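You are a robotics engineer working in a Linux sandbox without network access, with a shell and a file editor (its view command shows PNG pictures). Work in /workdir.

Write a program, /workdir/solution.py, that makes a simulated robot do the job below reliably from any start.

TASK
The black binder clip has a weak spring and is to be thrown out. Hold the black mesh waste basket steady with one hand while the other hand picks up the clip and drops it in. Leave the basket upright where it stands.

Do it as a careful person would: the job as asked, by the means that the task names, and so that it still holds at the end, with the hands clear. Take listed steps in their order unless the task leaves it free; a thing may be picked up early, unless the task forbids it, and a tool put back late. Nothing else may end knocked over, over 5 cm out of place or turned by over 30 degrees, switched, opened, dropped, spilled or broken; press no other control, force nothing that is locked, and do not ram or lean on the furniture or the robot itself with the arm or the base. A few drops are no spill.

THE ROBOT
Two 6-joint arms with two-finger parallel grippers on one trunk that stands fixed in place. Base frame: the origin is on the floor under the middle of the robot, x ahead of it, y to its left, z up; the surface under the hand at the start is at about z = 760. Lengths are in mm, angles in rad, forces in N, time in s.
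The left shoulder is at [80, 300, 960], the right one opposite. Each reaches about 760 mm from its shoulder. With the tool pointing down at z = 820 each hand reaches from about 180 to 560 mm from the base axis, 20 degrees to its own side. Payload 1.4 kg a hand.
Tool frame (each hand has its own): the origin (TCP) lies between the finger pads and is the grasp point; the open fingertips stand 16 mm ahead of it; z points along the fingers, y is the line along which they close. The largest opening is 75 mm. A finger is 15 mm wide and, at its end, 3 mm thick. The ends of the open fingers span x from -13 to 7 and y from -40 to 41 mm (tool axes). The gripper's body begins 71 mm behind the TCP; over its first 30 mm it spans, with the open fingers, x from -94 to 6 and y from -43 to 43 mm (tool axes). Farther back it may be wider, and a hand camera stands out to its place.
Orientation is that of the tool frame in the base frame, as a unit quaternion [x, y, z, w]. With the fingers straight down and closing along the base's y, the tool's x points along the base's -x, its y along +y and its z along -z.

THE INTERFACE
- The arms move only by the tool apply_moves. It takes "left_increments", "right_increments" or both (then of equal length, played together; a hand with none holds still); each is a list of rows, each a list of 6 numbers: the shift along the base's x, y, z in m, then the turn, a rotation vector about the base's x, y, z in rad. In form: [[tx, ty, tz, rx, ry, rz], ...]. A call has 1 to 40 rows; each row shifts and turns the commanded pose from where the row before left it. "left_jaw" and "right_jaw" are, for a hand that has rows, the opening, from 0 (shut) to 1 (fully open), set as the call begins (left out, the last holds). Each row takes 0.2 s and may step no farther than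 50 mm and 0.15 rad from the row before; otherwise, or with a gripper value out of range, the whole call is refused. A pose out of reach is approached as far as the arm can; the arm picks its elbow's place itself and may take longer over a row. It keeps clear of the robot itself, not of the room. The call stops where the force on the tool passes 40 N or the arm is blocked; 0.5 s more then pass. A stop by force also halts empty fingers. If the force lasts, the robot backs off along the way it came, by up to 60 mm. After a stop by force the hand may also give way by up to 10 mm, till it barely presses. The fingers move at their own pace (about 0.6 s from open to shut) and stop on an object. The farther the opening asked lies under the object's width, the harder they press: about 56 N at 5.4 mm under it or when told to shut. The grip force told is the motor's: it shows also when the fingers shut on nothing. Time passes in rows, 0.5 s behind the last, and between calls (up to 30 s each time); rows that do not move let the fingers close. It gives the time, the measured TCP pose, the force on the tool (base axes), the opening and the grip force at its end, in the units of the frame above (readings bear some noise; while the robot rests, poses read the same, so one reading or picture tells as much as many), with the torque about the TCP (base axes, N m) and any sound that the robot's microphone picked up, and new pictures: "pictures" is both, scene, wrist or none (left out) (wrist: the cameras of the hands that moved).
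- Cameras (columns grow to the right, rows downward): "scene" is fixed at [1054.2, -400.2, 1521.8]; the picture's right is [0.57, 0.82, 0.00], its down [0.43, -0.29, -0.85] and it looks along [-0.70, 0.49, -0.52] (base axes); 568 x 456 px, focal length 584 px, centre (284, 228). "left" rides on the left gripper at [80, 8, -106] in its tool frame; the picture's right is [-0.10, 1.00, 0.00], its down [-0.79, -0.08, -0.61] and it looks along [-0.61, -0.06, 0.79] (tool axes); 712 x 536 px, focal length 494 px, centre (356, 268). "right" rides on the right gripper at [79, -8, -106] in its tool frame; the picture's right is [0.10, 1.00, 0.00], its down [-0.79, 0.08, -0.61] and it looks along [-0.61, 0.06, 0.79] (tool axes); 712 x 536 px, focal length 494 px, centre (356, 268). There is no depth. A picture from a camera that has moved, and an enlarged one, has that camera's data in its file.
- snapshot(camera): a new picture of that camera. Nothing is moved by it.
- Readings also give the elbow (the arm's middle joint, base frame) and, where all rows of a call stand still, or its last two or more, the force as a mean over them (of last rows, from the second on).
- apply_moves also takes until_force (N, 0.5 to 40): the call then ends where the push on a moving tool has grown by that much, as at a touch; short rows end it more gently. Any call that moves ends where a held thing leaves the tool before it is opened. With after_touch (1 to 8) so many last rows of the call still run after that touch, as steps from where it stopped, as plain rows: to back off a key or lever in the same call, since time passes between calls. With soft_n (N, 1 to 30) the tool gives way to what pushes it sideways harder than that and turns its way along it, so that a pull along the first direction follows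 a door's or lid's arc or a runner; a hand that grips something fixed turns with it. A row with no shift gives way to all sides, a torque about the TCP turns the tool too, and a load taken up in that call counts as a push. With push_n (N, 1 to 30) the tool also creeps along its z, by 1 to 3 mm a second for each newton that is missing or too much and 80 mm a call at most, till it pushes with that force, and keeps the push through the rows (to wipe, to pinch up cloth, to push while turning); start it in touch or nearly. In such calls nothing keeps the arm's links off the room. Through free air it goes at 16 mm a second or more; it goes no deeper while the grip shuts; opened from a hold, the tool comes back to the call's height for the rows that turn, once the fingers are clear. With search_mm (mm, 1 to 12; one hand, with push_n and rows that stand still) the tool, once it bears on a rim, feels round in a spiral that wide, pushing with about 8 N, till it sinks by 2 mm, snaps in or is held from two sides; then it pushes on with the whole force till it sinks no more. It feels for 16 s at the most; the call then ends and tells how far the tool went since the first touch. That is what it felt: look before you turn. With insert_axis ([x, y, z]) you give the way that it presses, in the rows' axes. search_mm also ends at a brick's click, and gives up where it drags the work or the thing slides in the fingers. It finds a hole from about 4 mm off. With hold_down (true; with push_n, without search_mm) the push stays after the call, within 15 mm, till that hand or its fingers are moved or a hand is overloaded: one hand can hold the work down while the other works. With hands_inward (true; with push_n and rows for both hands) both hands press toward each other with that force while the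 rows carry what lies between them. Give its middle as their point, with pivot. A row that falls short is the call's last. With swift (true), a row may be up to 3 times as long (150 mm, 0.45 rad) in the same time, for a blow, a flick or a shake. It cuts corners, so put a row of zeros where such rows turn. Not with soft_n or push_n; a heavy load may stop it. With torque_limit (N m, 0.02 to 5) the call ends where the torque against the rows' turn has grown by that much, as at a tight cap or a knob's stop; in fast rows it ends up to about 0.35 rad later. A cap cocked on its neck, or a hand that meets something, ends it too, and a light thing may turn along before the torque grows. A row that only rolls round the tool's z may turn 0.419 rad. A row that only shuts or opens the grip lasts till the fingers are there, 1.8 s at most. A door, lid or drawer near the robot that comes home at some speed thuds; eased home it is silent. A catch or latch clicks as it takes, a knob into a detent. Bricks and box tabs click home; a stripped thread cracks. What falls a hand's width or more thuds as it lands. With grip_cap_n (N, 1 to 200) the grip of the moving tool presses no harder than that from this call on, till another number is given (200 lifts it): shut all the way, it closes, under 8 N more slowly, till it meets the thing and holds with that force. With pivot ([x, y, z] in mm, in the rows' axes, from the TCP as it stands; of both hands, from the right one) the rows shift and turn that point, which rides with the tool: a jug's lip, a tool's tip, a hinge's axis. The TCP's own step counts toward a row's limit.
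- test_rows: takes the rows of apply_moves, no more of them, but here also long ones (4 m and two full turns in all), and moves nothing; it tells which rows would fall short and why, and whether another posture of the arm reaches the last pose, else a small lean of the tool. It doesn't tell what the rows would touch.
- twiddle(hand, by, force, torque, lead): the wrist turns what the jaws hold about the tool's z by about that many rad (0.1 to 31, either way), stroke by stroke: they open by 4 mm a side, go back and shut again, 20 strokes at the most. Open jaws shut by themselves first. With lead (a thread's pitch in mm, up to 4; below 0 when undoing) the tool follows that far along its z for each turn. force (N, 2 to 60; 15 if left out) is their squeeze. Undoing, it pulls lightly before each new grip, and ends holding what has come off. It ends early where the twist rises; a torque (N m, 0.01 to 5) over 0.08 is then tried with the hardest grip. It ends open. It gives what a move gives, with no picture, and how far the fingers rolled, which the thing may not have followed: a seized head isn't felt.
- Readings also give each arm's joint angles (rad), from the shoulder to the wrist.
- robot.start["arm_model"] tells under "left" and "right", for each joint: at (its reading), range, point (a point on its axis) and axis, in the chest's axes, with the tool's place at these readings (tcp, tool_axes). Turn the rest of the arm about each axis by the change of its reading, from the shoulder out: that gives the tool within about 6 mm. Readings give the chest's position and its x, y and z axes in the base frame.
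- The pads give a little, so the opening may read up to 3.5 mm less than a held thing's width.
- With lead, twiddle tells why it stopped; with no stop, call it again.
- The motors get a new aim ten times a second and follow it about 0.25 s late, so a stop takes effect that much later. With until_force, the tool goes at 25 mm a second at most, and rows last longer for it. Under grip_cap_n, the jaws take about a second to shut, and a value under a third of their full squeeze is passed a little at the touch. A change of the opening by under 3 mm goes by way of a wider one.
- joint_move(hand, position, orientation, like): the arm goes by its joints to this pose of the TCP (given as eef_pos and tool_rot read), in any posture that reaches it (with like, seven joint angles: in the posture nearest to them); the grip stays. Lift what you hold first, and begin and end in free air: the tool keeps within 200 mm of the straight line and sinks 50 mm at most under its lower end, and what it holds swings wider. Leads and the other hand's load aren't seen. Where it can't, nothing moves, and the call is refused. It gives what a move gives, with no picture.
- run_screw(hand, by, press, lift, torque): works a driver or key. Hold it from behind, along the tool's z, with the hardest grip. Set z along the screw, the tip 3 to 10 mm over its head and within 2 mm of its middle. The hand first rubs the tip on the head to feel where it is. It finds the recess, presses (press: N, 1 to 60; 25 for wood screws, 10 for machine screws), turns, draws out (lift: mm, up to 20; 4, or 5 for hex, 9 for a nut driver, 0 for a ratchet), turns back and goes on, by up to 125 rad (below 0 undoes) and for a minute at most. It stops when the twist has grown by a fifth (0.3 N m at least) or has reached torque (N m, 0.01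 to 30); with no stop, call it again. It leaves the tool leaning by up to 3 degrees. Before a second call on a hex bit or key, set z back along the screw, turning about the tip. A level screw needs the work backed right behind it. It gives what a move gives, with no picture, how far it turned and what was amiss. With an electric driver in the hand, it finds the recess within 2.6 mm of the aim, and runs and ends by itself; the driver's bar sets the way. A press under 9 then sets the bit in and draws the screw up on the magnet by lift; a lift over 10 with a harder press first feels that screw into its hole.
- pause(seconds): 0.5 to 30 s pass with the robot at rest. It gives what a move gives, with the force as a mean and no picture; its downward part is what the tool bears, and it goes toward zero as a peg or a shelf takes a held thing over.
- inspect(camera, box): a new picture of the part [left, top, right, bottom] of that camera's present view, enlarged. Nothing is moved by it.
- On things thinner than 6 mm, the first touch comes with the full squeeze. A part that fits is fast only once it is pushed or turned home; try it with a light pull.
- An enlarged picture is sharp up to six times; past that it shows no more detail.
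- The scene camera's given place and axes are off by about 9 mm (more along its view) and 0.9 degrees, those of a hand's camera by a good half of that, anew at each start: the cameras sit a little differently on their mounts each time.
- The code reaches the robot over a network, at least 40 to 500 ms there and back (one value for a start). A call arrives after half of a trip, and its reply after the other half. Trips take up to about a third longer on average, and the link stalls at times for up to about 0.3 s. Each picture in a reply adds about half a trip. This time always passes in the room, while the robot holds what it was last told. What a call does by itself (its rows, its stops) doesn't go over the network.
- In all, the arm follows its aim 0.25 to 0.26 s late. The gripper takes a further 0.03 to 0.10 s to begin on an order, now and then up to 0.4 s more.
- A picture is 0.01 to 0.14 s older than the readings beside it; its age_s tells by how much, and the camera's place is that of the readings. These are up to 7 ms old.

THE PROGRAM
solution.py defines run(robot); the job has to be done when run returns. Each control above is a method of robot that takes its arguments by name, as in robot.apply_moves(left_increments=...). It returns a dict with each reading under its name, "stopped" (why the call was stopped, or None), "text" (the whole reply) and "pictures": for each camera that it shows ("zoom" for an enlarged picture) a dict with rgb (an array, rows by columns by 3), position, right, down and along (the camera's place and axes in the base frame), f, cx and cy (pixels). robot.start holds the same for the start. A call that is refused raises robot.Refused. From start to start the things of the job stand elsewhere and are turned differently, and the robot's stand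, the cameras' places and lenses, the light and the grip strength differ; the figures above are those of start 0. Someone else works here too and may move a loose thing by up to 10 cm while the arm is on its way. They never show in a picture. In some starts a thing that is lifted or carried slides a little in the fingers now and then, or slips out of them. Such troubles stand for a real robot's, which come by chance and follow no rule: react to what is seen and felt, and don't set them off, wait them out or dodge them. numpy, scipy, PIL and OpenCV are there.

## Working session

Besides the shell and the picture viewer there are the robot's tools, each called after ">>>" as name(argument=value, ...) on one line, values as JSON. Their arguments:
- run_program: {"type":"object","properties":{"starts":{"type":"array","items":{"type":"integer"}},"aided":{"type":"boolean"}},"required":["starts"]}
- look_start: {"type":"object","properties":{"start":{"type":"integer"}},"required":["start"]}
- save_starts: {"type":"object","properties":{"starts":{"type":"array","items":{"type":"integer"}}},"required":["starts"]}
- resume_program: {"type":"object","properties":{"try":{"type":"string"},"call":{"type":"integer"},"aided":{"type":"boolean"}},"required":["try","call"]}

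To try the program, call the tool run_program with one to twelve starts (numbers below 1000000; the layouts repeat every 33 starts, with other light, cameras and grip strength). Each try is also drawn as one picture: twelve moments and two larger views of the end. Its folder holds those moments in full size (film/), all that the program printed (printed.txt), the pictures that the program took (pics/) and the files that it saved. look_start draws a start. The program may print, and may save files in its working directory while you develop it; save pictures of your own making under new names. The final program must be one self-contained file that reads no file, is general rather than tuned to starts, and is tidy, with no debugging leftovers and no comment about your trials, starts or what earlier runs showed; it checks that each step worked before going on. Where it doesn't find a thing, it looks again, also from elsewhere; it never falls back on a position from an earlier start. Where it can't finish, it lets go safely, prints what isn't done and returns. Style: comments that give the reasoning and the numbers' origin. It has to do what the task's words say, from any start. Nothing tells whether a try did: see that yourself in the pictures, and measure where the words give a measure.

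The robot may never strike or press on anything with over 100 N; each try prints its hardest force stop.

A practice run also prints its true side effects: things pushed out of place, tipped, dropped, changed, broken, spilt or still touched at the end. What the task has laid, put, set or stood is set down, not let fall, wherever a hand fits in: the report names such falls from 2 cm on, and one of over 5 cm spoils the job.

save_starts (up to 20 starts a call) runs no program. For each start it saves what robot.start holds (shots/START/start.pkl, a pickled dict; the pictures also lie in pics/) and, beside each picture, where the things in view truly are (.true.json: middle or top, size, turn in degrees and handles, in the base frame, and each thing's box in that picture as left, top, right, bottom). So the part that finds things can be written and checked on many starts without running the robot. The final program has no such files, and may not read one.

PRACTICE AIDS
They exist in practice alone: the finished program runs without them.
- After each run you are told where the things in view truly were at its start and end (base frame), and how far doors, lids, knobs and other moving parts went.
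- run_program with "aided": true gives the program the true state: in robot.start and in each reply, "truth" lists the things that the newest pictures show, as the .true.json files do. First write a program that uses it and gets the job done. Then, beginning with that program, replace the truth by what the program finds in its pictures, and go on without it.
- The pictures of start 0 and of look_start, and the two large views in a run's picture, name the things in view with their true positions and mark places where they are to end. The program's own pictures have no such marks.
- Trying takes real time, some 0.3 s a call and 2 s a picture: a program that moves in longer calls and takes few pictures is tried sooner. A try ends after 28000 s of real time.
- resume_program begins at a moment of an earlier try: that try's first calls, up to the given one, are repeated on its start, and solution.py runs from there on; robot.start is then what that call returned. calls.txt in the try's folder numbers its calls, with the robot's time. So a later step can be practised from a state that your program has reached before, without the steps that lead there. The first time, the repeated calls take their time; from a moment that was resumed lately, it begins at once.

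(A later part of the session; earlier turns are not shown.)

View /workdir/runs/012_start9/film.png

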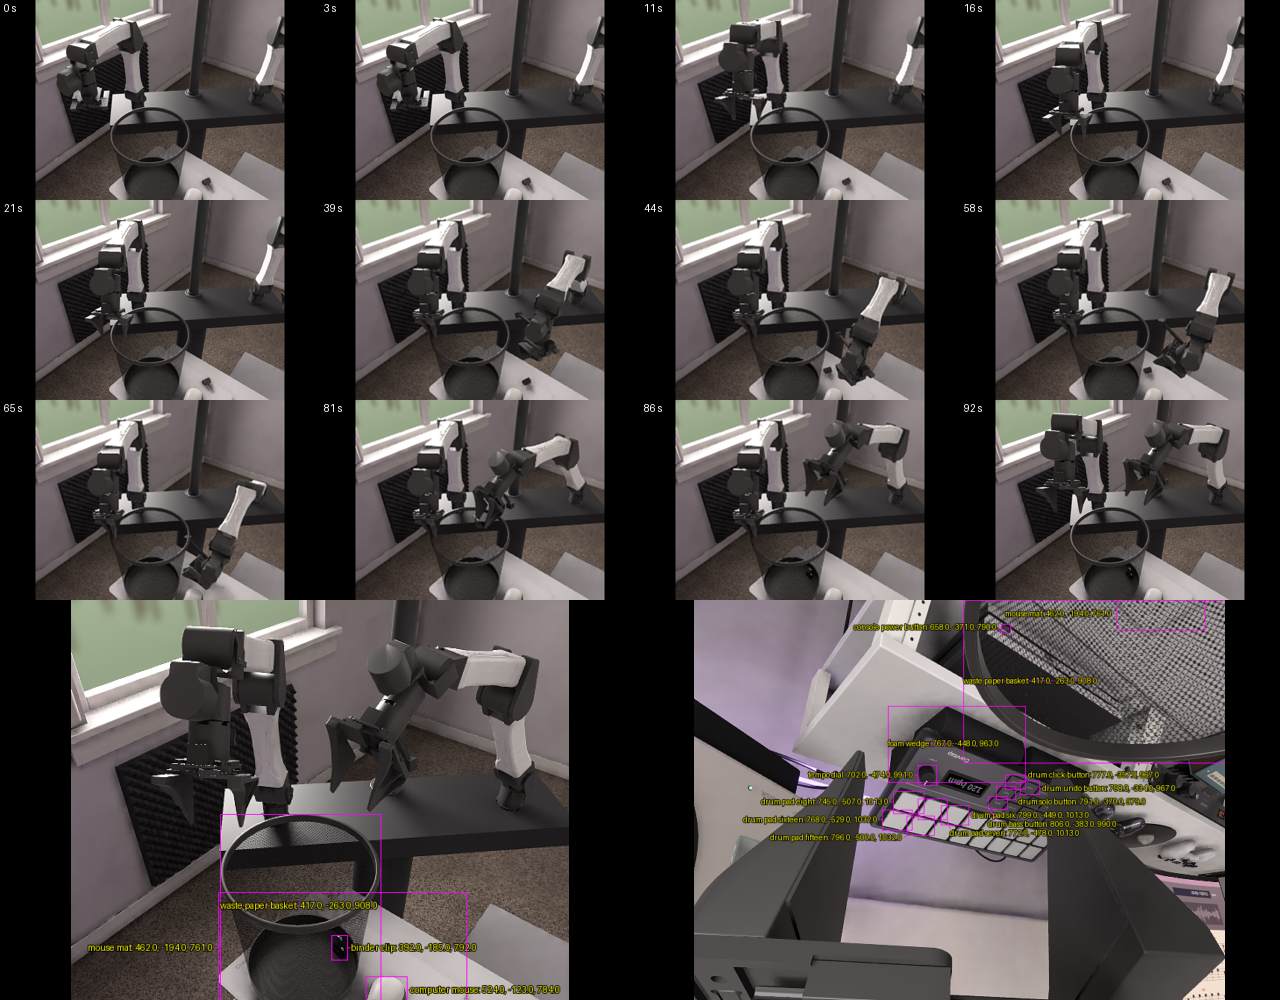

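>>> run_program(starts=[37,74,44,111,47,81,49,116,52,87,56,62], aided=true)

```text
start 37: the program ran to its end; ended at 74 s after 32 calls; force stops 0; side effects: none; picture: runs/013_start37/film.png
truly, at the start (base frame, mm): waste paper basket middle [445.0, -163.0, 908.0], turned -135.0 degrees; binder clip middle [561.0, 88.0, 771.0], turned -136.0 degrees; console power button middle [623.0, -336.0, 790.0], slid to -0.0 (shut 0.0, open 1.0); track nine pan knob middle [563.0, 417.0, 678.0], turned to 135.0 degrees (shut 0.0, open 270.0); track three pan knob middle [608.0, 369.0, 678.0], turned to 135.0 degrees (shut 0.0, open 270.0); tempo dial middle [667.0, -439.0, 991.0], turned to 135.0 degrees (shut 0.0, open 270.0); track eight pan knob middle [585.0, 438.0, 678.0], turned to 135.0 degrees (shut 0.0, open 270.0); top c piano key middle [497.0, 494.0, 645.0], turned to -0.0 degrees (shut 0.0, open 3.0); track two pan knob middle [631.0, 391.0, 678.0], turned to 135.0 degrees (shut 0.0, open 270.0); track seven pan knob middle [607.0, 460.0, 678.0], turned to 135.0 degrees (shut 0.0, open 270.0); high a sharp piano key middle [540.0, 496.0, 652.0], turned to -0.0 degrees (shut 0.0, open 3.0); high b piano key middle [506.0, 515.0, 645.0], turned to -0.0 degrees (shut 0.0, open 3.0); keyboard right key middle [722.0, 290.0, 778.0], slid to -0.0 (shut 0.0, open 3.0); console eject button middle [683.0, -272.0, 790.0], slid to -0.0 (shut 0.0, open 1.0); high g sharp piano key middle [559.0, 514.0, 652.0], turned to -0.0 degrees (shut 0.0, open 3.0); keyboard down key middle [736.0, 303.0, 778.0], slid to -0.0 (shut 0.0, open 3.0)
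truly, at the end (base frame, mm): waste paper basket middle [447.0, -162.0, 908.0], turned -134.0 degrees; binder clip middle [480.0, -181.0, 775.0], turned -144.0 degrees; tempo dial middle [667.0, -439.0, 991.0], turned to 135.0 degrees (shut 0.0, open 270.0); drum pad eight middle [710.0, -472.0, 1013.0], slid to -0.0 (shut 0.0, open 1.0); drum pad sixteen middle [733.0, -494.0, 1032.0], slid to -0.0 (shut 0.0, open 1.0); drum pad seven middle [737.0, -443.0, 1013.0], slid to -0.0 (shut 0.0, open 1.0); right studio speaker middle [530.0, -771.0, 1141.0], turned -172.0 degrees; drum pad fifteen middle [760.0, -464.0, 1032.0], slid to -0.0 (shut 0.0, open 1.0); isolation pad middle [524.0, -766.0, 1000.0], turned -172.0 degrees; drum pad six middle [764.0, -413.0, 1013.0], slid to -0.0 (shut 0.0, open 1.0); drum click button middle [742.0, -322.0, 967.0], slid to -0.0 (shut 0.0, open 1.0); mouse mat middle [491.0, -94.0, 761.0], turned -136.0 degrees; foam wedge middle [731.0, -413.0, 963.0], turned -133.0 degrees; drum solo button middle [756.0, -335.0, 979.0], slid to -0.0 (shut 0.0, open 1.0); computer mouse middle [553.0, -23.0, 784.0], turned -122.0 degrees; right mouse button middle [575.0, -57.0, 788.0], slid to -0.0 (shut 0.0, open 1.0)
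truly, parts that move: console power button slides from 0 (shut) to 1 (open) mm: -0 at the start, -0 to -0 on the way, -0 at the end; track nine pan knob turns from 0 (shut) to 270 (open) degrees: 135 at the start, 135 to 135 on the way, 135 at the end; track three pan knob turns from 0 (shut) to 270 (open) degrees: 135 at the start, 135 to 135 on the way, 135 at the end; tempo dial turns from 0 (shut) to 270 (open) degrees: 135 at the start, 135 to 135 on the way, 135 at the end; track eight pan knob turns from 0 (shut) to 270 (open) degrees: 135 at the start, 135 to 135 on the way, 135 at the end; top c piano key turns from 0 (shut) to 3 (open) degrees: -0 at the start, -0 to -0 on the way, -0 at the end; track two pan knob turns from 0 (shut) to 270 (open) degrees: 135 at the start, 135 to 135 on the way, 135 at the end; track seven pan knob turns from 0 (shut) to 270 (open) degrees: 135 at the start, 135 to 135 on the way, 135 at the end
The clip is in the basket.

start 74: the program ran to its end; ended at 75 s after 31 calls; force stops 0; side effects: none; picture: runs/013_start74/film.png
truly, at the start (base frame, mm): waste paper basket middle [628.0, -110.0, 908.0], turned -90.0 degrees; binder clip middle [488.0, 140.0, 771.0], turned -90.0 degrees; track nine pan knob middle [403.0, 343.0, 678.0], turned to 135.0 degrees (shut 0.0, open 270.0); track six pan knob middle [436.0, 342.0, 678.0], turned to 135.0 degrees (shut 0.0, open 270.0); track eight pan knob middle [404.0, 374.0, 678.0], turned to 135.0 degrees (shut 0.0, open 270.0); track three pan knob middle [469.0, 341.0, 678.0], turned to 135.0 degrees (shut 0.0, open 270.0); track five pan knob middle [437.0, 373.0, 678.0], turned to 135.0 degrees (shut 0.0, open 270.0); track two pan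 knob middle [470.0, 372.0, 678.0], turned to 135.0 degrees (shut 0.0, open 270.0); track seven pan knob middle [404.0, 405.0, 678.0], turned to 135.0 degrees (shut 0.0, open 270.0); track four pan knob middle [437.0, 404.0, 678.0], turned to 135.0 degrees (shut 0.0, open 270.0); track one pan knob middle [470.0, 403.0, 678.0], turned to 135.0 degrees (shut 0.0, open 270.0); keyboard right key middle [605.0, 366.0, 778.0], slid to -0.0 (shut 0.0, open 3.0); keyboard down key middle [606.0, 385.0, 778.0], slid to -0.0 (shut 0.0, open 3.0); volume fader middle [408.0, 443.0, 676.0], slid to 9.0 (shut 0.0, open 40.0); keyboard up key middle [625.0, 384.0, 780.0], slid to -0.0 (shut 0.0, open 3.0); release fader middle [400.0, 472.0, 676.0], slid to 1.0 (shut 0.0, open 40.0)
truly, at the end (base frame, mm): waste paper basket middle [619.0, -110.0, 908.0], turned -86.0 degrees; binder clip middle [567.0, -47.0, 785.0], turned -119.0 degrees; right mouse button middle [645.0, 57.0, 788.0], slid to -0.0 (shut 0.0, open 1.0); computer mouse middle [605.0, 64.0, 784.0], turned -77.0 degrees; left mouse button middle [639.0, 83.0, 788.0], slid to -0.0 (shut 0.0, open 1.0); mouse mat middle [612.0, -29.0, 761.0], turned -92.0 degrees
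truly, parts that move: track nine pan knob turns from 0 (shut) to 270 (open) degrees: 135 at the start, 135 to 135 on the way, 135 at the end; track six pan knob turns from 0 (shut) to 270 (open) degrees: 135 at the start, 135 to 135 on the way, 135 at the end; track eight pan knob turns from 0 (shut) to 270 (open) degrees: 135 at the start, 135 to 135 on the way, 135 at the end; track three pan knob turns from 0 (shut) to 270 (open) degrees: 135 at the start, 135 to 135 on the way, 135 at the end; track five pan knob turns from 0 (shut) to 270 (open) degrees: 135 at the start, 135 to 135 on the way, 135 at the end; track two pan knob turns from 0 (shut) to 270 (open) degrees: 135 at the start, 135 to 135 on the way, 135 at the end; track seven pan knob turns from 0 (shut) to 270 (open) degrees: 135 at the start, 135 to 135 on the way, 135 at the end; track four pan knob turns from 0 (shut) to 270 (open) degrees: 135 at the start, 135 to 135 on the way, 135 at the end
The clip is in the basket.

start 44: the program ran to its end; ended at 109 s after 43 calls; force stops 0; side effects: none; picture: runs/013_start44/film.png
truly, at the start (base frame, mm): waste paper basket middle [516.0, -177.0, 908.0], turned -135.0 degrees; binder clip middle [568.0, 76.0, 771.0], turned -49.0 degrees; console power button middle [623.0, -336.0, 790.0], slid to -0.0 (shut 0.0, open 1.0); track six pan knob middle [586.0, 393.0, 678.0], turned to 135.0 degrees (shut 0.0, open 270.0); track three pan knob middle [608.0, 369.0, 678.0], turned to 135.0 degrees (shut 0.0, open 270.0); tempo dial middle [667.0, -439.0, 991.0], turned to 135.0 degrees (shut 0.0, open 270.0); track two pan knob middle [631.0, 391.0, 678.0], turned to 135.0 degrees (shut 0.0, open 270.0); top c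 piano key middle [497.0, 494.0, 645.0], turned to -0.0 degrees (shut 0.0, open 3.0); high a sharp piano key middle [540.0, 496.0, 652.0], turned to -0.0 degrees (shut 0.0, open 3.0); high b piano key middle [506.0, 515.0, 645.0], turned to -0.0 degrees (shut 0.0, open 3.0); track one pan knob middle [653.0, 412.0, 678.0], turned to 135.0 degrees (shut 0.0, open 270.0); high g sharp piano key middle [559.0, 514.0, 652.0], turned to -0.0 degrees (shut 0.0, open 3.0); high a piano key middle [524.0, 532.0, 645.0], turned to -0.0 degrees (shut 0.0, open 3.0); drum pad eight middle [710.0, -472.0, 1013.0], slid to -0.0 (shut 0.0, open 1.0); mouse mat middle [562.0, -108.0, 761.0], turned -137.0 degrees; foam wedge middle [731.0, -413.0, 963.0], turned -133.0 degrees
truly, at the end (base frame, mm): waste paper basket middle [517.0, -174.0, 908.0], turned -138.0 degrees; binder clip middle [592.0, -135.0, 775.0], turned -154.0 degrees; tempo dial middle [667.0, -439.0, 991.0], turned to 135.0 degrees (shut 0.0, open 270.0); drum pad eight middle [710.0, -472.0, 1013.0], slid to -0.0 (shut 0.0, open 1.0); drum pad sixteen middle [733.0, -494.0, 1032.0], slid to -0.0 (shut 0.0, open 1.0); drum pad seven middle [737.0, -443.0, 1013.0], slid to -0.0 (shut 0.0, open 1.0); drum pad fifteen middle [760.0, -464.0, 1032.0], slid to -0.0 (shut 0.0, open 1.0); drum pad six middle [764.0, -413.0, 1013.0], slid to -0.0 (shut 0.0, open 1.0); foam wedge middle [731.0, -413.0, 963.0], turned -133.0 degrees; drum click button middle [742.0, -322.0, 967.0], slid to -0.0 (shut 0.0, open 1.0); drum solo button middle [756.0, -335.0, 979.0], slid to -0.0 (shut 0.0, open 1.0); drum pad fourteen middle [787.0, -435.0, 1032.0], slid to -0.0 (shut 0.0, open 1.0); drum bass button middle [770.0, -348.0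, 990.0], slid to -0.0 (shut 0.0, open 1.0); drum pad five middle [791.0, -384.0, 1013.0], slid to -0.0 (shut 0.0, open 1.0); right studio speaker middle [530.0, -771.0, 1141.0], turned -172.0 degrees; drum undo button middle [763.0, -299.0, 967.0], slid to -0.0 (shut 0.0, open 1.0)
truly, parts that move: console power button slides from 0 (shut) to 1 (open) mm: -0 at the start, -0 to -0 on the way, -0 at the end; track six pan knob turns from 0 (shut) to 270 (open) degrees: 135 at the start, 135 to 135 on the way, 135 at the end; track three pan knob turns from 0 (shut) to 270 (open) degrees: 135 at the start, 135 to 135 on the way, 135 at the end; tempo dial turns from 0 (shut) to 270 (open) degrees: 135 at the start, 135 to 135 on the way, 135 at the end; track two pan knob turns from 0 (shut) to 270 (open) degrees: 135 at the start, 135 to 135 on the way, 135 at the end; top c piano key turns from 0 (shut) to 3 (open) degrees: -0 at the start, -0 to -0 on the way, -0 at the end; high a sharp piano key turns from 0 (shut) to 3 (open) degrees: -0 at the start, -0 to -0 on the way, -0 at the end; high b piano key turns from 0 (shut) to 3 (open) degrees: -0 at the start, -0 to -0 on the way, -0 at the end
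The clip is in the basket.

start 111: the program ran to its end; ended at 76 s after 32 calls; force stops 0; side effects: none; picture: runs/013_start111/film.png
truly, at the start (base frame, mm): waste paper basket middle [511.0, -100.0, 908.0], turned -135.0 degrees; binder clip middle [588.0, 175.0, 771.0], turned -135.0 degrees; mouse mat middle [556.0, -32.0, 761.0], turned -137.0 degrees; track six pan knob middle [656.0, 393.0, 678.0], turned to 135.0 degrees (shut 0.0, open 270.0); top c piano key middle [568.0, 494.0, 645.0], turned to -0.0 degrees (shut 0.0, open 3.0); track three pan knob middle [679.0, 369.0, 678.0], turned to 135.0 degrees (shut 0.0, open 270.0); computer mouse middle [618.0, 39.0, 784.0], turned -122.0 degrees; track five pan knob middle [679.0, 415.0, 678.0], turned to 135.0 degrees (shut 0.0, open 270.0); high b piano key middle [577.0, 515.0, 645.0], turned to -0.0 degrees (shut 0.0, open 3.0); console eject button middle [754.0, -272.0, 790.0], slid to -0.0 (shut 0.0, open 1.0); high a sharp piano key middle [611.0, 496.0, 652.0], turned to -0.0 degrees (shut 0.0, open 3.0); track two pan knob middle [701.0, 391.0, 678.0], turned to 135.0 degrees (shut 0.0, open 270.0); tempo dial middle [737.0, -439.0, 991.0], turned to 135.0 degrees (shut 0.0, open 270.0); high a piano key middle [595.0, 532.0, 645.0], turned to -0.0 degrees (shut 0.0, open 3.0); left mouse button middle [655.0, 28.0, 788.0], slid to -0.0 (shut 0.0, open 1.0); mouse wheel middle [648.0, 17.0, 789.0], turned to 0.0 degrees (shut 0.0, open 360.0)
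truly, at the end (base frame, mm): waste paper basket middle [507.0, -97.0, 908.0], turned -131.0 degrees; binder clip middle [497.0, -122.0, 775.0], turned -138.0 degrees; tempo dial middle [737.0, -439.0, 991.0], turned to 135.0 degrees (shut 0.0, open 270.0); drum click button middle [812.0, -322.0, 967.0], slid to -0.0 (shut 0.0, open 1.0); drum solo button middle [827.0, -335.0, 979.0], slid to -0.0 (shut 0.0, open 1.0); drum undo button middle [833.0, -299.0, 967.0], slid to -0.0 (shut 0.0, open 1.0); drum pad eight middle [780.0, -472.0, 1013.0], slid to -0.0 (shut 0.0, open 1.0); drum bass button middle [841.0, -348.0, 990.0], slid to -0.0 (shut 0.0, open 1.0); drum kit button middle [848.0, -312.0, 979.0], slid to -0.0 (shut 0.0, open 1.0); drum pad seven middle [808.0, -443.0, 1013.0], slid to -0.0 (shut 0.0, open 1.0); drum erase button middle [854.0, -276.0, 967.0], slid to -0.0 (shut 0.0, open 1.0); drum pad six middle [835.0, -413.0, 1013.0], slid to -0.0 (shut 0.0, open 1.0); mouse mat middle [557.0, -32.0, 761.0], turned -137.0 degrees; drum drums button middle [862.0, -325.0, 990.0], slid to -0.0 (shut 0.0, open 1.0); drum hold button middle [869.0, -289.0, 979.0], slid to -0.0 (shut 0.0, open 1.0); drum pad five middle [862.0, -384.0, 1013.0], slid to -0.0 (shut 0.0, open 1.0)
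truly, parts that move: track six pan knob turns from 0 (shut) to 270 (open) degrees: 135 at the start, 135 to 135 on the way, 135 at the end; top c piano key turns from 0 (shut) to 3 (open) degrees: -0 at the start, -0 to -0 on the way, -0 at the end; track three pan knob turns from 0 (shut) to 270 (open) degrees: 135 at the start, 135 to 135 on the way, 135 at the end; track five pan knob turns from 0 (shut) to 270 (open) degrees: 135 at the start, 135 to 135 on the way, 135 at the end; high b piano key turns from 0 (shut) to 3 (open) degrees: -0 at the start, -0 to -0 on the way, -0 at the end; console eject button slides from 0 (shut) to 1 (open) mm: -0 at the start, -0 to -0 on the way, -0 at the end; high a sharp piano key turns from 0 (shut) to 3 (open) degrees: -0 at the start, -0 to -0 on the way, -0 at the end; track two pan knob turns from 0 (shut) to 270 (open) degrees: 135 at the start, 135 to 135 on the way, 135 at the end
The clip is in the basket.

start 47: the program ran to its end; ended at 84 s after 39 calls; force stops 0; side effects: none; picture: runs/013_start47/film.png
truly, at the start (base frame, mm): waste paper basket middle [568.0, -40.0, 908.0], turned -135.0 degrees; binder clip middle [618.0, 202.0, 771.0], turned -142.0 degrees; console power button middle [623.0, -336.0, 790.0], slid to -0.0 (shut 0.0, open 1.0); track six pan knob middle [586.0, 393.0, 678.0], turned to 135.0 degrees (shut 0.0, open 270.0); console eject button middle [683.0, -272.0, 790.0], slid to -0.0 (shut 0.0, open 1.0); track three pan knob middle [608.0, 369.0, 678.0], turned to 135.0 degrees (shut 0.0, open 270.0); tempo dial middle [667.0, -439.0, 991.0], turned to 135.0 degrees (shut 0.0, open 270.0); top c piano key middle [497.0, 494.0, 645.0], turned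 to -0.0 degrees (shut 0.0, open 3.0); track two pan knob middle [631.0, 391.0, 678.0], turned to 135.0 degrees (shut 0.0, open 270.0); high a sharp piano key middle [540.0, 496.0, 652.0], turned to -0.0 degrees (shut 0.0, open 3.0); high b piano key middle [506.0, 515.0, 645.0], turned to -0.0 degrees (shut 0.0, open 3.0); keyboard right key middle [722.0, 290.0, 778.0], slid to -0.0 (shut 0.0, open 3.0); drum click button middle [742.0, -322.0, 967.0], slid to -0.0 (shut 0.0, open 1.0); high g sharp piano key middle [559.0, 514.0, 652.0], turned to -0.0 degrees (shut 0.0, open 3.0); keyboard down key middle [736.0, 303.0, 778.0], slid to -0.0 (shut 0.0, open 3.0); high a piano key middle [524.0, 532.0, 645.0], turned to -0.0 degrees (shut 0.0, open 3.0)
truly, at the end (base frame, mm): waste paper basket middle [568.0, -41.0, 908.0], turned -136.0 degrees; binder clip middle [548.0, -33.0, 775.0], turned -129.0 degrees; drum click button middle [742.0, -322.0, 967.0], slid to -0.0 (shut 0.0, open 1.0); drum undo button middle [763.0, -299.0, 967.0], slid to -0.0 (shut 0.0, open 1.0); drum erase button middle [784.0, -276.0, 967.0], slid to -0.0 (shut 0.0, open 1.0); drum solo button middle [756.0, -335.0, 979.0], slid to -0.0 (shut 0.0, open 1.0); drum kit button middle [777.0, -312.0, 979.0], slid to -0.0 (shut 0.0, open 1.0); drum stop button middle [805.0, -253.0, 967.0], slid to -0.0 (shut 0.0, open 1.0); drum hold button middle [798.0, -289.0, 979.0], slid to -0.0 (shut 0.0, open 1.0); drum bass button middle [770.0, -348.0, 990.0], slid to -0.0 (shut 0.0, open 1.0); drum drums button middle [791.0, -325.0, 990.0], slid to -0.0 (shut 0.0, open 1.0); drum tap button middle [819.0, -267.0, 979.0], slid to -0.0 (shut 0.0, open 1.0); drum record button middle [826.0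, -231.0, 967.0], slid to -0.0 (shut 0.0, open 1.0); drum shift button middle [812.0, -303.0, 990.0], slid to -0.0 (shut 0.0, open 1.0); drum swing button middle [840.0, -244.0, 979.0], slid to -0.0 (shut 0.0, open 1.0); drum roll button middle [833.0, -280.0, 990.0], slid to -0.0 (shut 0.0, open 1.0)
truly, parts that move: console power button slides from 0 (shut) to 1 (open) mm: -0 at the start, -0 to -0 on the way, -0 at the end; track six pan knob turns from 0 (shut) to 270 (open) degrees: 135 at the start, 135 to 135 on the way, 135 at the end; console eject button slides from 0 (shut) to 1 (open) mm: -0 at the start, -0 to -0 on the way, -0 at the end; track three pan knob turns from 0 (shut) to 270 (open) degrees: 135 at the start, 135 to 135 on the way, 135 at the end; tempo dial turns from 0 (shut) to 270 (open) degrees: 135 at the start, 135 to 135 on the way, 135 at the end; top c piano key turns from 0 (shut) to 3 (open) degrees: -0 at the start, -0 to -0 on the way, -0 at the end; track two pan knob turns from 0 (shut) to 270 (open) degrees: 135 at the start, 135 to 135 on the way, 135 at the end; high a sharp piano key turns from 0 (shut) to 3 (open) degrees: -0 at the start, -0 to -0 on the way, -0 at the end
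The clip is in the basket.

start 81: the program ran to its end; ended at 73 s after 33 calls; force stops 0; side effects: none; picture: runs/013_start81/film.png
truly, at the start (base frame, mm): waste paper basket middle [541.0, -67.0, 908.0], turned -135.0 degrees; binder clip middle [595.0, 178.0, 771.0], turned 111.0 degrees; console power button middle [623.0, -336.0, 790.0], slid to -0.0 (shut 0.0, open 1.0); track six pan knob middle [586.0, 393.0, 678.0], turned to 135.0 degrees (shut 0.0, open 270.0); console eject button middle [683.0, -272.0, 790.0], slid to -0.0 (shut 0.0, open 1.0); track three pan knob middle [608.0, 369.0, 678.0], turned to 135.0 degrees (shut 0.0, open 270.0); tempo dial middle [667.0, -439.0, 991.0], turned to 135.0 degrees (shut 0.0, open 270.0); top c piano key middle [497.0, 494.0, 645.0], turned to -0.0 degrees (shut 0.0, open 3.0); track two pan knob middle [631.0, 391.0, 678.0], turned to 135.0 degrees (shut 0.0, open 270.0); high a sharp piano key middle [540.0, 496.0, 652.0], turned to -0.0 degrees (shut 0.0, open 3.0); high b piano key middle [506.0, 515.0, 645.0], turned to -0.0 degrees (shut 0.0, open 3.0); keyboard right key middle [722.0, 290.0, 778.0], slid to -0.0 (shut 0.0, open 3.0); track one pan knob middle [653.0, 412.0, 678.0], turned to 135.0 degrees (shut 0.0, open 270.0); computer mouse middle [648.0, 72.0, 784.0], turned -122.0 degrees; drum click button middle [742.0, -322.0, 967.0], slid to -0.0 (shut 0.0, open 1.0); high g sharp piano key middle [559.0, 514.0, 652.0], turned to -0.0 degrees (shut 0.0, open 3.0)
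truly, at the end (base frame, mm): waste paper basket middle [543.0, -67.0, 908.0], turned -138.0 degrees; binder clip middle [482.0, -24.0, 775.0], turned 68.0 degrees; tempo dial middle [667.0, -439.0, 991.0], turned to 135.0 degrees (shut 0.0, open 270.0); drum click button middle [742.0, -322.0, 967.0], slid to -0.0 (shut 0.0, open 1.0); drum solo button middle [756.0, -335.0, 979.0], slid to -0.0 (shut 0.0, open 1.0); drum undo button middle [763.0, -299.0, 967.0], slid to -0.0 (shut 0.0, open 1.0); drum bass button middle [770.0, -348.0, 990.0], slid to -0.0 (shut 0.0, open 1.0); drum kit button middle [777.0, -312.0, 979.0], slid to -0.0 (shut 0.0, open 1.0); drum pad seven middle [737.0, -443.0, 1013.0], slid to -0.0 (shut 0.0, open 1.0); drum pad eight middle [710.0, -472.0, 1013.0], slid to -0.0 (shut 0.0, open 1.0); drum erase button middle [784.0, -276.0, 967.0], slid to -0.0 (shut 0.0, open 1.0); drum pad six middle [764.0, -413.0, 1013.0], slid to -0.0 (shut 0.0, open 1.0); drum drums button middle [791.0, -325.0, 990.0], slid to -0.0 (shut 0.0, open 1.0); drum hold button middle [798.0, -289.0, 979.0], slid to -0.0 (shut 0.0, open 1.0); drum pad five middle [791.0, -384.0, 1013.0], slid to -0.0 (shut 0.0, open 1.0); drum pad controller middle [795.0, -360.0, 992.0], turned -133.0 degrees
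truly, parts that move: console power button slides from 0 (shut) to 1 (open) mm: -0 at the start, -0 to -0 on the way, -0 at the end; track six pan knob turns from 0 (shut) to 270 (open) degrees: 135 at the start, 135 to 135 on the way, 135 at the end; console eject button slides from 0 (shut) to 1 (open) mm: -0 at the start, -0 to -0 on the way, -0 at the end; track three pan knob turns from 0 (shut) to 270 (open) degrees: 135 at the start, 135 to 135 on the way, 135 at the end; tempo dial turns from 0 (shut) to 270 (open) degrees: 135 at the start, 135 to 135 on the way, 135 at the end; top c piano key turns from 0 (shut) to 3 (open) degrees: -0 at the start, -0 to -0 on the way, -0 at the end; track two pan knob turns from 0 (shut) to 270 (open) degrees: 135 at the start, 135 to 135 on the way, 135 at the end; high a sharp piano key turns from 0 (shut) to 3 (open) degrees: -0 at the start, -0 to -0 on the way, -0 at the end
The clip is in the basket.

start 49: the program ran to its end; ended at 108 s after 51 calls; force stops 0; side effects: none; picture: runs/013_start49/film.png
truly, at the start (base frame, mm): waste paper basket middle [447.0, -37.0, 908.0], turned -135.0 degrees; binder clip middle [522.0, 226.0, 771.0], turned -45.0 degrees; computer mouse middle [554.0, 102.0, 784.0], turned -122.0 degrees; left mouse button middle [592.0, 92.0, 788.0], slid to -0.0 (shut 0.0, open 1.0); right mouse button middle [577.0, 69.0, 788.0], slid to -0.0 (shut 0.0, open 1.0); mouse mat middle [493.0, 32.0, 761.0], turned -137.0 degrees; tempo dial middle [702.0, -403.0, 991.0], turned to 135.0 degrees (shut 0.0, open 270.0); console eject button middle [718.0, -236.0, 790.0], slid to -0.0 (shut 0.0, open 1.0); track three pan knob middle [644.0, 405.0, 678.0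], turned to 135.0 degrees (shut 0.0, open 270.0); top c piano key middle [533.0, 530.0, 645.0], turned to -0.0 degrees (shut 0.0, open 3.0); high a sharp piano key middle [575.0, 531.0, 652.0], turned to -0.0 degrees (shut 0.0, open 3.0); high b piano key middle [542.0, 551.0, 645.0], turned to -0.0 degrees (shut 0.0, open 3.0); drum click button middle [777.0, -286.0, 967.0], slid to -0.0 (shut 0.0, open 1.0); high a piano key middle [560.0, 567.0, 645.0], turned to -0.0 degrees (shut 0.0, open 3.0); high g sharp piano key middle [594.0, 549.0, 652.0], turned to -0.0 degrees (shut 0.0, open 3.0); foam wedge middle [767.0, -378.0, 963.0], turned -133.0 degrees
truly, at the end (base frame, mm): waste paper basket middle [447.0, -35.0, 908.0], turned -135.0 degrees; binder clip middle [453.0, -55.0, 775.0], turned -137.0 degrees; tempo dial middle [702.0, -403.0, 991.0], turned to 135.0 degrees (shut 0.0, open 270.0); mouse mat middle [493.0, 32.0, 761.0], turned -136.0 degrees; drum pad eight middle [745.0, -437.0, 1013.0], slid to -0.0 (shut 0.0, open 1.0); drum click button middle [777.0, -286.0, 967.0], slid to -0.0 (shut 0.0, open 1.0); right mouse button middle [578.0, 68.0, 788.0], slid to -0.0 (shut 0.0, open 1.0); computer mouse middle [555.0, 101.0, 784.0], turned -122.0 degrees; drum pad seven middle [772.0, -407.0, 1013.0], slid to -0.0 (shut 0.0, open 1.0); drum solo button middle [791.0, -300.0, 979.0], slid to -0.0 (shut 0.0, open 1.0); left mouse button middle [593.0, 91.0, 788.0], slid to -0.0 (shut 0.0, open 1.0); drum undo button middle [798.0, -264.0, 967.0], slid to -0.0 (shut 0.0, open 1.0); drum bass button middle [806.0, -313.0, 990.0], slid to -0.0 (shut 0.0, open 1.0); drum pad six middle [799.0, -378.0, 1013.0], slid to -0.0 (shut 0.0, open 1.0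); drum pad sixteen middle [768.0, -458.0, 1032.0], slid to -0.0 (shut 0.0, open 1.0); drum kit button middle [812.0, -277.0, 979.0], slid to -0.0 (shut 0.0, open 1.0)
truly, parts that move: left mouse button slides from 0 (shut) to 1 (open) mm: -0 at the start, -0 to -0 on the way, -0 at the end; right mouse button slides from 0 (shut) to 1 (open) mm: -0 at the start, -0 to -0 on the way, -0 at the end; tempo dial turns from 0 (shut) to 270 (open) degrees: 135 at the start, 135 to 135 on the way, 135 at the end; console eject button slides from 0 (shut) to 1 (open) mm: -0 at the start, -0 to -0 on the way, -0 at the end; track three pan knob turns from 0 (shut) to 270 (open) degrees: 135 at the start, 135 to 135 on the way, 135 at the end; top c piano key turns from 0 (shut) to 3 (open) degrees: -0 at the start, -0 to -0 on the way, -0 at the end; high a sharp piano key turns from 0 (shut) to 3 (open) degrees: -0 at the start, -0 to -0 on the way, -0 at the end; high b piano key turns from 0 (shut) to 3 (open) degrees: -0 at the start, -0 to -0 on the way, -0 at the end
The clip is in the basket.

start 116: the program ran to its end; ended at 124 s after 55 calls; force stops 0; side effects: none; picture: runs/013_start116/film.png
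truly, at the start (base frame, mm): waste paper basket middle [513.0, -244.0, 908.0], turned -135.0 degrees; binder clip middle [590.0, 32.0, 771.0], turned -135.0 degrees; track nine pan knob middle [563.0, 346.0, 678.0], turned to 135.0 degrees (shut 0.0, open 270.0); track six pan knob middle [586.0, 322.0, 678.0], turned to 135.0 degrees (shut 0.0, open 270.0); track eight pan knob middle [585.0, 368.0, 678.0], turned to 135.0 degrees (shut 0.0, open 270.0); top c piano key middle [497.0, 424.0, 645.0], turned to -0.0 degrees (shut 0.0, open 3.0); track three pan knob middle [608.0, 299.0, 678.0], turned to 135.0 degrees (shut 0.0, open 270.0); track five pan knob middle [608.0, 344.0, 678.0], turned to 135.0 degrees (shut 0.0, open 270.0); high b piano key middle [506.0, 445.0, 645.0], turned to -0.0 degrees (shut 0.0, open 3.0); high a sharp piano key middle [540.0, 425.0, 652.0], turned to -0.0 degrees (shut 0.0, open 3.0); track two pan knob middle [631.0, 320.0, 678.0], turned to 135.0 degrees (shut 0.0, open 270.0); high a piano key middle [524.0, 461.0, 645.0], turned to -0.0 degrees (shut 0.0, open 3.0); high g sharp piano key middle [559.0, 443.0, 652.0], turned to -0.0 degrees (shut 0.0, open 3.0); track four pan knob middle [630.0, 365.0, 678.0], turned to 135.0 degrees (shut 0.0, open 270.0); track one pan knob middle [653.0, 342.0, 678.0], turned to 135.0 degrees (shut 0.0, open 270.0); high g piano key middle [542.0, 478.0, 645.0], turned to -0.0 degrees (shut 0.0, open 3.0)
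truly, at the end (base frame, mm): waste paper basket middle [516.0, -245.0, 908.0], turned -138.0 degrees; binder clip middle [517.0, -239.0, 775.0], turned -143.0 degrees; tempo dial middle [667.0, -510.0, 991.0], turned to 135.0 degrees (shut 0.0, open 270.0); drum pad eight middle [710.0, -543.0, 1013.0], slid to -0.0 (shut 0.0, open 1.0); mouse mat middle [559.0, -175.0, 761.0], turned -137.0 degrees; right mouse button middle [643.0, -138.0, 788.0], slid to -0.0 (shut 0.0, open 1.0); computer mouse middle [620.0, -105.0, 784.0], turned -122.0 degrees; drum pad seven middle [737.0, -513.0, 1013.0], slid to -0.0 (shut 0.0, open 1.0); mouse wheel middle [650.0, -126.0, 789.0], turned to 0.0 degrees (shut 0.0, open 360.0); drum pad sixteen middle [733.0, -564.0, 1032.0], slid to -0.0 (shut 0.0, open 1.0); left mouse button middle [657.0, -115.0, 788.0], slid to -0.0 (shut 0.0, open 1.0); drum click button middle [742.0, -392.0, 967.0], slid to -0.0 (shut 0.0, open 1.0); drum undo button middle [763.0, -370.0, 967.0], slid to -0.0 (shut 0.0, open 1.0); drum erase button middle [784.0, -347.0, 967.0], slid to -0.0 (shut 0.0, open 1.0); drum pad fifteen middle [760.0, -535.0, 1032.0], slid to -0.0 (shut 0.0, open 1.0); drum solo button middle [756.0, -406.0, 979.0], slid to -0.0 (shut 0.0, open 1.0)
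truly, parts that move: track nine pan knob turns from 0 (shut) to 270 (open) degrees: 135 at the start, 135 to 135 on the way, 135 at the end; track six pan knob turns from 0 (shut) to 270 (open) degrees: 135 at the start, 135 to 135 on the way, 135 at the end; track eight pan knob turns from 0 (shut) to 270 (open) degrees: 135 at the start, 135 to 135 on the way, 135 at the end; top c piano key turns from 0 (shut) to 3 (open) degrees: -0 at the start, -0 to -0 on the way, -0 at the end; track three pan knob turns from 0 (shut) to 270 (open) degrees: 135 at the start, 135 to 135 on the way, 135 at the end; track five pan knob turns from 0 (shut) to 270 (open) degrees: 135 at the start, 135 to 135 on the way, 135 at the end; high b piano key turns from 0 (shut) to 3 (open) degrees: -0 at the start, -0 to -0 on the way, -0 at the end; high a sharp piano key turns from 0 (shut) to 3 (open) degrees: -0 at the start, -0 to -0 on the way, -0 at the end
The clip is in the basket.

start 52: the program ran to its end; ended at 74 s after 31 calls; force stops 0; side effects: none; picture: runs/013_start52/film.png
truly, at the start (base frame, mm): waste paper basket middle [441.0, -238.0, 908.0], turned -135.0 degrees; binder clip middle [519.0, 38.0, 771.0], turned -135.0 degrees
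truly, at the end (base frame, mm): waste paper basket middle [442.0, -238.0, 908.0], turned -135.0 degrees; binder clip middle [448.0, -225.0, 775.0], turned -138.0 degrees; tempo dial middle [702.0, -474.0, 991.0], turned to 135.0 degrees (shut 0.0, open 270.0); right studio speaker middle [566.0, -807.0, 1141.0], turned -172.0 degrees; drum pad eight middle [745.0, -507.0, 1013.0], slid to -0.0 (shut 0.0, open 1.0); isolation pad middle [559.0, -802.0, 1000.0], turned -172.0 degrees; mouse mat middle [487.0, -169.0, 761.0], turned -137.0 degrees; computer mouse middle [549.0, -98.0, 784.0], turned -122.0 degrees; drum pad sixteen middle [768.0, -529.0, 1032.0], slid to -0.0 (shut 0.0, open 1.0); right mouse button middle [571.0, -132.0, 788.0], slid to -0.0 (shut 0.0, open 1.0); drum pad seven middle [772.0, -478.0, 1013.0], slid to -0.0 (shut 0.0, open 1.0); left mouse button middle [586.0, -109.0, 788.0], slid to -0.0 (shut 0.0, open 1.0); drum pad fifteen middle [796.0, -500.0, 1032.0], slid to -0.0 (shut 0.0, open 1.0); drum pad six middle [799.0, -449.0, 1013.0], slid to -0.0 (shut 0.0, open 1.0); foam wedge middle [767.0, -448.0, 963.0], turned -133.0 degrees; console power button middle [658.0, -371.0, 790.0], slid to -0.0 (shut 0.0, open 1.0)
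truly, parts that move: tempo dial turns from 0 (shut) to 270 (open) degrees: 135 at the start, 135 to 135 on the way, 135 at the end; drum pad eight slides from 0 (shut) to 1 (open) mm: -0 at the start, -0 to -0 on the way, -0 at the end; drum click button slides from 0 (shut) to 1 (open) mm: -0 at the start, -0 to -0 on the way, -0 at the end; drum solo button slides from 0 (shut) to 1 (open) mm: -0 at the start, -0 to -0 on the way, -0 at the end; console power button slides from 0 (shut) to 1 (open) mm: -0 at the start, -0 to -0 on the way, -0 at the end; drum bass button slides from 0 (shut) to 1 (open) mm: -0 at the start, -0 to -0 on the way, -0 at the end; drum undo button slides from 0 (shut) to 1 (open) mm: -0 at the start, -0 to -0 on the way, -0 at the end; drum kit button slides from 0 (shut) to 1 (open) mm: -0 at the start, -0 to -0 on the way, -0 at the end
The clip is in the basket.

start 87: the program ran to its end; ended at 71 s after 32 calls; force stops 0; side effects: none; picture: runs/013_start87/film.png
truly, at the start (base frame, mm): waste paper basket middle [474.0, -134.0, 908.0], turned -135.0 degrees; binder clip middle [552.0, 141.0, 771.0], turned -135.0 degrees; mouse mat middle [520.0, -66.0, 761.0], turned -137.0 degrees; track three pan knob middle [644.0, 405.0, 678.0], turned to 135.0 degrees (shut 0.0, open 270.0); top c piano key middle [533.0, 530.0, 645.0], turned to -0.0 degrees (shut 0.0, open 3.0); computer mouse middle [581.0, 5.0, 784.0], turned -122.0 degrees; high a sharp piano key middle [575.0, 531.0, 652.0], turned to -0.0 degrees (shut 0.0, open 3.0); high b piano key middle [542.0, 551.0, 645.0], turned to -0.0 degrees (shut 0.0, open 3.0); left mouse button middle [618.0, -6.0, 788.0], slid to -0.0 (shut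 0.0, open 1.0); high a piano key middle [560.0, 567.0, 645.0], turned to -0.0 degrees (shut 0.0, open 3.0); high g sharp piano key middle [594.0, 549.0, 652.0], turned to -0.0 degrees (shut 0.0, open 3.0); right mouse button middle [604.0, -28.0, 788.0], slid to -0.0 (shut 0.0, open 1.0); high g piano key middle [577.0, 584.0, 645.0], turned to -0.0 degrees (shut 0.0, open 3.0); high f sharp piano key middle [613.0, 567.0, 652.0], turned to -0.0 degrees (shut 0.0, open 3.0); tempo dial middle [702.0, -403.0, 991.0], turned to 135.0 degrees (shut 0.0, open 270.0); high f piano key middle [595.0, 602.0, 645.0], turned to -0.0 degrees (shut 0.0, open 3.0)
truly, at the end (base frame, mm): waste paper basket middle [480.0, -130.0, 908.0], turned -140.0 degrees; binder clip middle [488.0, -138.0, 775.0], turned -147.0 degrees; tempo dial middle [702.0, -403.0, 991.0], turned to 135.0 degrees (shut 0.0, open 270.0); drum pad eight middle [745.0, -437.0, 1013.0], slid to -0.0 (shut 0.0, open 1.0); drum click button middle [777.0, -286.0, 967.0], slid to -0.0 (shut 0.0, open 1.0); drum pad seven middle [772.0, -407.0, 1013.0], slid to -0.0 (shut 0.0, open 1.0); drum solo button middle [791.0, -300.0, 979.0], slid to -0.0 (shut 0.0, open 1.0); drum undo button middle [798.0, -264.0, 967.0], slid to -0.0 (shut 0.0, open 1.0); drum bass button middle [806.0, -313.0, 990.0], slid to -0.0 (shut 0.0, open 1.0); drum pad six middle [799.0, -378.0, 1013.0], slid to -0.0 (shut 0.0, open 1.0); drum pad sixteen middle [768.0, -458.0, 1032.0], slid to -0.0 (shut 0.0, open 1.0); drum kit button middle [812.0, -277.0, 979.0], slid to -0.0 (shut 0.0, open 1.0); drum pad fifteen middle [796.0, -429.0, 1032.0], slid to -0.0 (shut 0.0, open 1.0); foam wedge middle [767.0, -378.0, 963.0], turned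 -133.0 degrees; drum drums button middle [827.0, -290.0, 990.0], slid to -0.0 (shut 0.0, open 1.0); drum pad five middle [826.0, -348.0, 1013.0], slid to -0.0 (shut 0.0, open 1.0)
truly, parts that move: track three pan knob turns from 0 (shut) to 270 (open) degrees: 135 at the start, 135 to 135 on the way, 135 at the end; top c piano key turns from 0 (shut) to 3 (open) degrees: -0 at the start, -0 to -0 on the way, -0 at the end; high a sharp piano key turns from 0 (shut) to 3 (open) degrees: -0 at the start, -0 to -0 on the way, -0 at the end; high b piano key turns from 0 (shut) to 3 (open) degrees: -0 at the start, -0 to -0 on the way, -0 at the end; left mouse button slides from 0 (shut) to 1 (open) mm: -0 at the start, -0 to -0 on the way, -0 at the end; high a piano key turns from 0 (shut) to 3 (open) degrees: -0 at the start, -0 to -0 on the way, -0 at the end; high g sharp piano key turns from 0 (shut) to 3 (open) degrees: -0 at the start, -0 to -0 on the way, -0 at the end; right mouse button slides from 0 (shut) to 1 (open) mm: -0 at the start, -0 to -0 on the way, -0 at the end
The clip is in the basket.

start 56: the program ran to its end; ended at 85 s after 32 calls; force stops 0; side effects: none; picture: runs/013_start56/film.png
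truly, at the start (base frame, mm): waste paper basket middle [420.0, -151.0, 908.0], turned -135.0 degrees; binder clip middle [498.0, 124.0, 771.0], turned -135.0 degrees; console power button middle [623.0, -407.0, 790.0], slid to -0.0 (shut 0.0, open 1.0); track nine pan knob middle [563.0, 346.0, 678.0], turned to 135.0 degrees (shut 0.0, open 270.0); track six pan knob middle [586.0, 322.0, 678.0], turned to 135.0 degrees (shut 0.0, open 270.0); track eight pan knob middle [585.0, 368.0, 678.0], turned to 135.0 degrees (shut 0.0, open 270.0); top c piano key middle [497.0, 424.0, 645.0], turned to -0.0 degrees (shut 0.0, open 3.0); track three pan knob middle [608.0, 299.0, 678.0], turned to 135.0 degrees (shut 0.0, open 270.0); track five pan knob middle [608.0, 344.0, 678.0], turned to 135.0 degrees (shut 0.0, open 270.0); high b piano key middle [506.0, 445.0, 645.0], turned to -0.0 degrees (shut 0.0, open 3.0); high a sharp piano key middle [540.0, 425.0, 652.0], turned to -0.0 degrees (shut 0.0, open 3.0); track two pan knob middle [631.0, 320.0, 678.0], turned to 135.0 degrees (shut 0.0, open 270.0); high a piano key middle [524.0, 461.0, 645.0], turned to -0.0 degrees (shut 0.0, open 3.0); high g sharp piano key middle [559.0, 443.0, 652.0], turned to -0.0 degrees (shut 0.0, open 3.0); track four pan knob middle [630.0, 365.0, 678.0], turned to 135.0 degrees (shut 0.0, open 270.0); tempo dial middle [667.0, -510.0, 991.0], turned to 135.0 degrees (shut 0.0, open 270.0)
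truly, at the end (base frame, mm): waste paper basket middle [431.0, -149.0, 908.0], turned -141.0 degrees; binder clip middle [429.0, -155.0, 775.0], turned -143.0 degrees; tempo dial middle [667.0, -510.0, 991.0], turned to 135.0 degrees (shut 0.0, open 270.0); drum pad eight middle [710.0, -543.0, 1013.0], slid to -0.0 (shut 0.0, open 1.0); drum pad seven middle [737.0, -513.0, 1013.0], slid to -0.0 (shut 0.0, open 1.0); drum click button middle [742.0, -392.0, 967.0], slid to -0.0 (shut 0.0, open 1.0); drum solo button middle [756.0, -406.0, 979.0], slid to -0.0 (shut 0.0, open 1.0); drum pad sixteen middle [733.0, -564.0, 1032.0], slid to -0.0 (shut 0.0, open 1.0); mouse mat middle [466.0, -83.0, 761.0], turned -137.0 degrees; drum pad six middle [764.0, -484.0, 1013.0], slid to -0.0 (shut 0.0, open 1.0); right mouse button middle [550.0, -45.0, 788.0], slid to -0.0 (shut 0.0, open 1.0); console power button middle [623.0, -407.0, 790.0], slid to -0.0 (shut 0.0, open 1.0); drum bass button middle [770.0, -419.0, 990.0], slid to -0.0 (shut 0.0, open 1.0); computer mouse middle [527.0, -12.0, 784.0], turned -122.0 degrees; drum undo button middle [763.0, -370.0, 967.0], slid to -0.0 (shut 0.0, open 1.0); drum pad fifteen middle [760.0, -535.0, 1032.0], slid to -0.0 (shut 0.0, open 1.0)
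truly, parts that move: console power button slides from 0 (shut) to 1 (open) mm: -0 at the start, -0 to -0 on the way, -0 at the end; track nine pan knob turns from 0 (shut) to 270 (open) degrees: 135 at the start, 135 to 135 on the way, 135 at the end; track six pan knob turns from 0 (shut) to 270 (open) degrees: 135 at the start, 135 to 135 on the way, 135 at the end; track eight pan knob turns from 0 (shut) to 270 (open) degrees: 135 at the start, 135 to 135 on the way, 135 at the end; top c piano key turns from 0 (shut) to 3 (open) degrees: -0 at the start, -0 to -0 on the way, -0 at the end; track three pan knob turns from 0 (shut) to 270 (open) degrees: 135 at the start, 135 to 135 on the way, 135 at the end; track five pan knob turns from 0 (shut) to 270 (open) degrees: 135 at the start, 135 to 135 on the way, 135 at the end; high b piano key turns from 0 (shut) to 3 (open) degrees: -0 at the start, -0 to -0 on the way, -0 at the end
The clip is in the basket.

start 62: the program ran to its end; ended at 72 s after 32 calls; force stops 0; side effects: none; picture: runs/013_start62/film.png
truly, at the start (base frame, mm): waste paper basket middle [508.0, -171.0, 908.0], turned -135.0 degrees; binder clip middle [585.0, 105.0, 771.0], turned -135.0 degrees; track nine pan knob middle [563.0, 346.0, 678.0], turned to 135.0 degrees (shut 0.0, open 270.0); track six pan knob middle [586.0, 322.0, 678.0], turned to 135.0 degrees (shut 0.0, open 270.0); top c piano key middle [497.0, 424.0, 645.0], turned to -0.0 degrees (shut 0.0, open 3.0); track eight pan knob middle [585.0, 368.0, 678.0], turned to 135.0 degrees (shut 0.0, open 270.0); track three pan knob middle [608.0, 299.0, 678.0], turned to 135.0 degrees (shut 0.0, open 270.0); track five pan knob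 middle [608.0, 344.0, 678.0], turned to 135.0 degrees (shut 0.0, open 270.0); high b piano key middle [506.0, 445.0, 645.0], turned to -0.0 degrees (shut 0.0, open 3.0); high a sharp piano key middle [540.0, 425.0, 652.0], turned to -0.0 degrees (shut 0.0, open 3.0); track seven pan knob middle [607.0, 389.0, 678.0], turned to 135.0 degrees (shut 0.0, open 270.0); track two pan knob middle [631.0, 320.0, 678.0], turned to 135.0 degrees (shut 0.0, open 270.0); high a piano key middle [524.0, 461.0, 645.0], turned to -0.0 degrees (shut 0.0, open 3.0); high g sharp piano key middle [559.0, 443.0, 652.0], turned to -0.0 degrees (shut 0.0, open 3.0); track four pan knob middle [630.0, 365.0, 678.0], turned to 135.0 degrees (shut 0.0, open 270.0); console eject button middle [683.0, -342.0, 790.0], slid to -0.0 (shut 0.0, open 1.0)
truly, at the end (base frame, mm): waste paper basket middle [508.0, -171.0, 908.0], turned -136.0 degrees; binder clip middle [527.0, -172.0, 775.0], turned -142.0 degrees; tempo dial middle [667.0, -510.0, 991.0], turned to 135.0 degrees (shut 0.0, open 270.0); drum pad eight middle [710.0, -543.0, 1013.0], slid to -0.0 (shut 0.0, open 1.0); drum click button middle [742.0, -392.0, 967.0], slid to -0.0 (shut 0.0, open 1.0); drum pad seven middle [737.0, -513.0, 1013.0], slid to -0.0 (shut 0.0, open 1.0); drum solo button middle [756.0, -406.0, 979.0], slid to -0.0 (shut 0.0, open 1.0); drum undo button middle [763.0, -370.0, 967.0], slid to -0.0 (shut 0.0, open 1.0); drum bass button middle [770.0, -419.0, 990.0], slid to -0.0 (shut 0.0, open 1.0); drum pad six middle [764.0, -484.0, 1013.0], slid to -0.0 (shut 0.0, open 1.0); drum pad sixteen middle [733.0, -564.0, 1032.0], slid to -0.0 (shut 0.0, open 1.0); drum kit button middle [777.0, -383.0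, 979.0], slid to -0.0 (shut 0.0, open 1.0); drum pad fifteen middle [760.0, -535.0, 1032.0], slid to -0.0 (shut 0.0, open 1.0); drum drums button middle [791.0, -396.0, 990.0], slid to -0.0 (shut 0.0, open 1.0); foam wedge middle [731.0, -484.0, 963.0], turned -133.0 degrees; drum erase button middle [784.0, -347.0, 967.0], slid to -0.0 (shut 0.0, open 1.0)
truly, parts that move: track nine pan knob turns from 0 (shut) to 270 (open) degrees: 135 at the start, 135 to 135 on the way, 135 at the end; track six pan knob turns from 0 (shut) to 270 (open) degrees: 135 at the start, 135 to 135 on the way, 135 at the end; top c piano key turns from 0 (shut) to 3 (open) degrees: -0 at the start, -0 to -0 on the way, -0 at the end; track eight pan knob turns from 0 (shut) to 270 (open) degrees: 135 at the start, 135 to 135 on the way, 135 at the end; track three pan knob turns from 0 (shut) to 270 (open) degrees: 135 at the start, 135 to 135 on the way, 135 at the end; track five pan knob turns from 0 (shut) to 270 (open) degrees: 135 at the start, 135 to 135 on the way, 135 at the end; high b piano key turns from 0 (shut) to 3 (open) degrees: -0 at the start, -0 to -0 on the way, -0 at the end; high a sharp piano key turns from 0 (shut) to 3 (open) degrees: -0 at the start, -0 to -0 on the way, -0 at the end
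The clip is in the basket.
```

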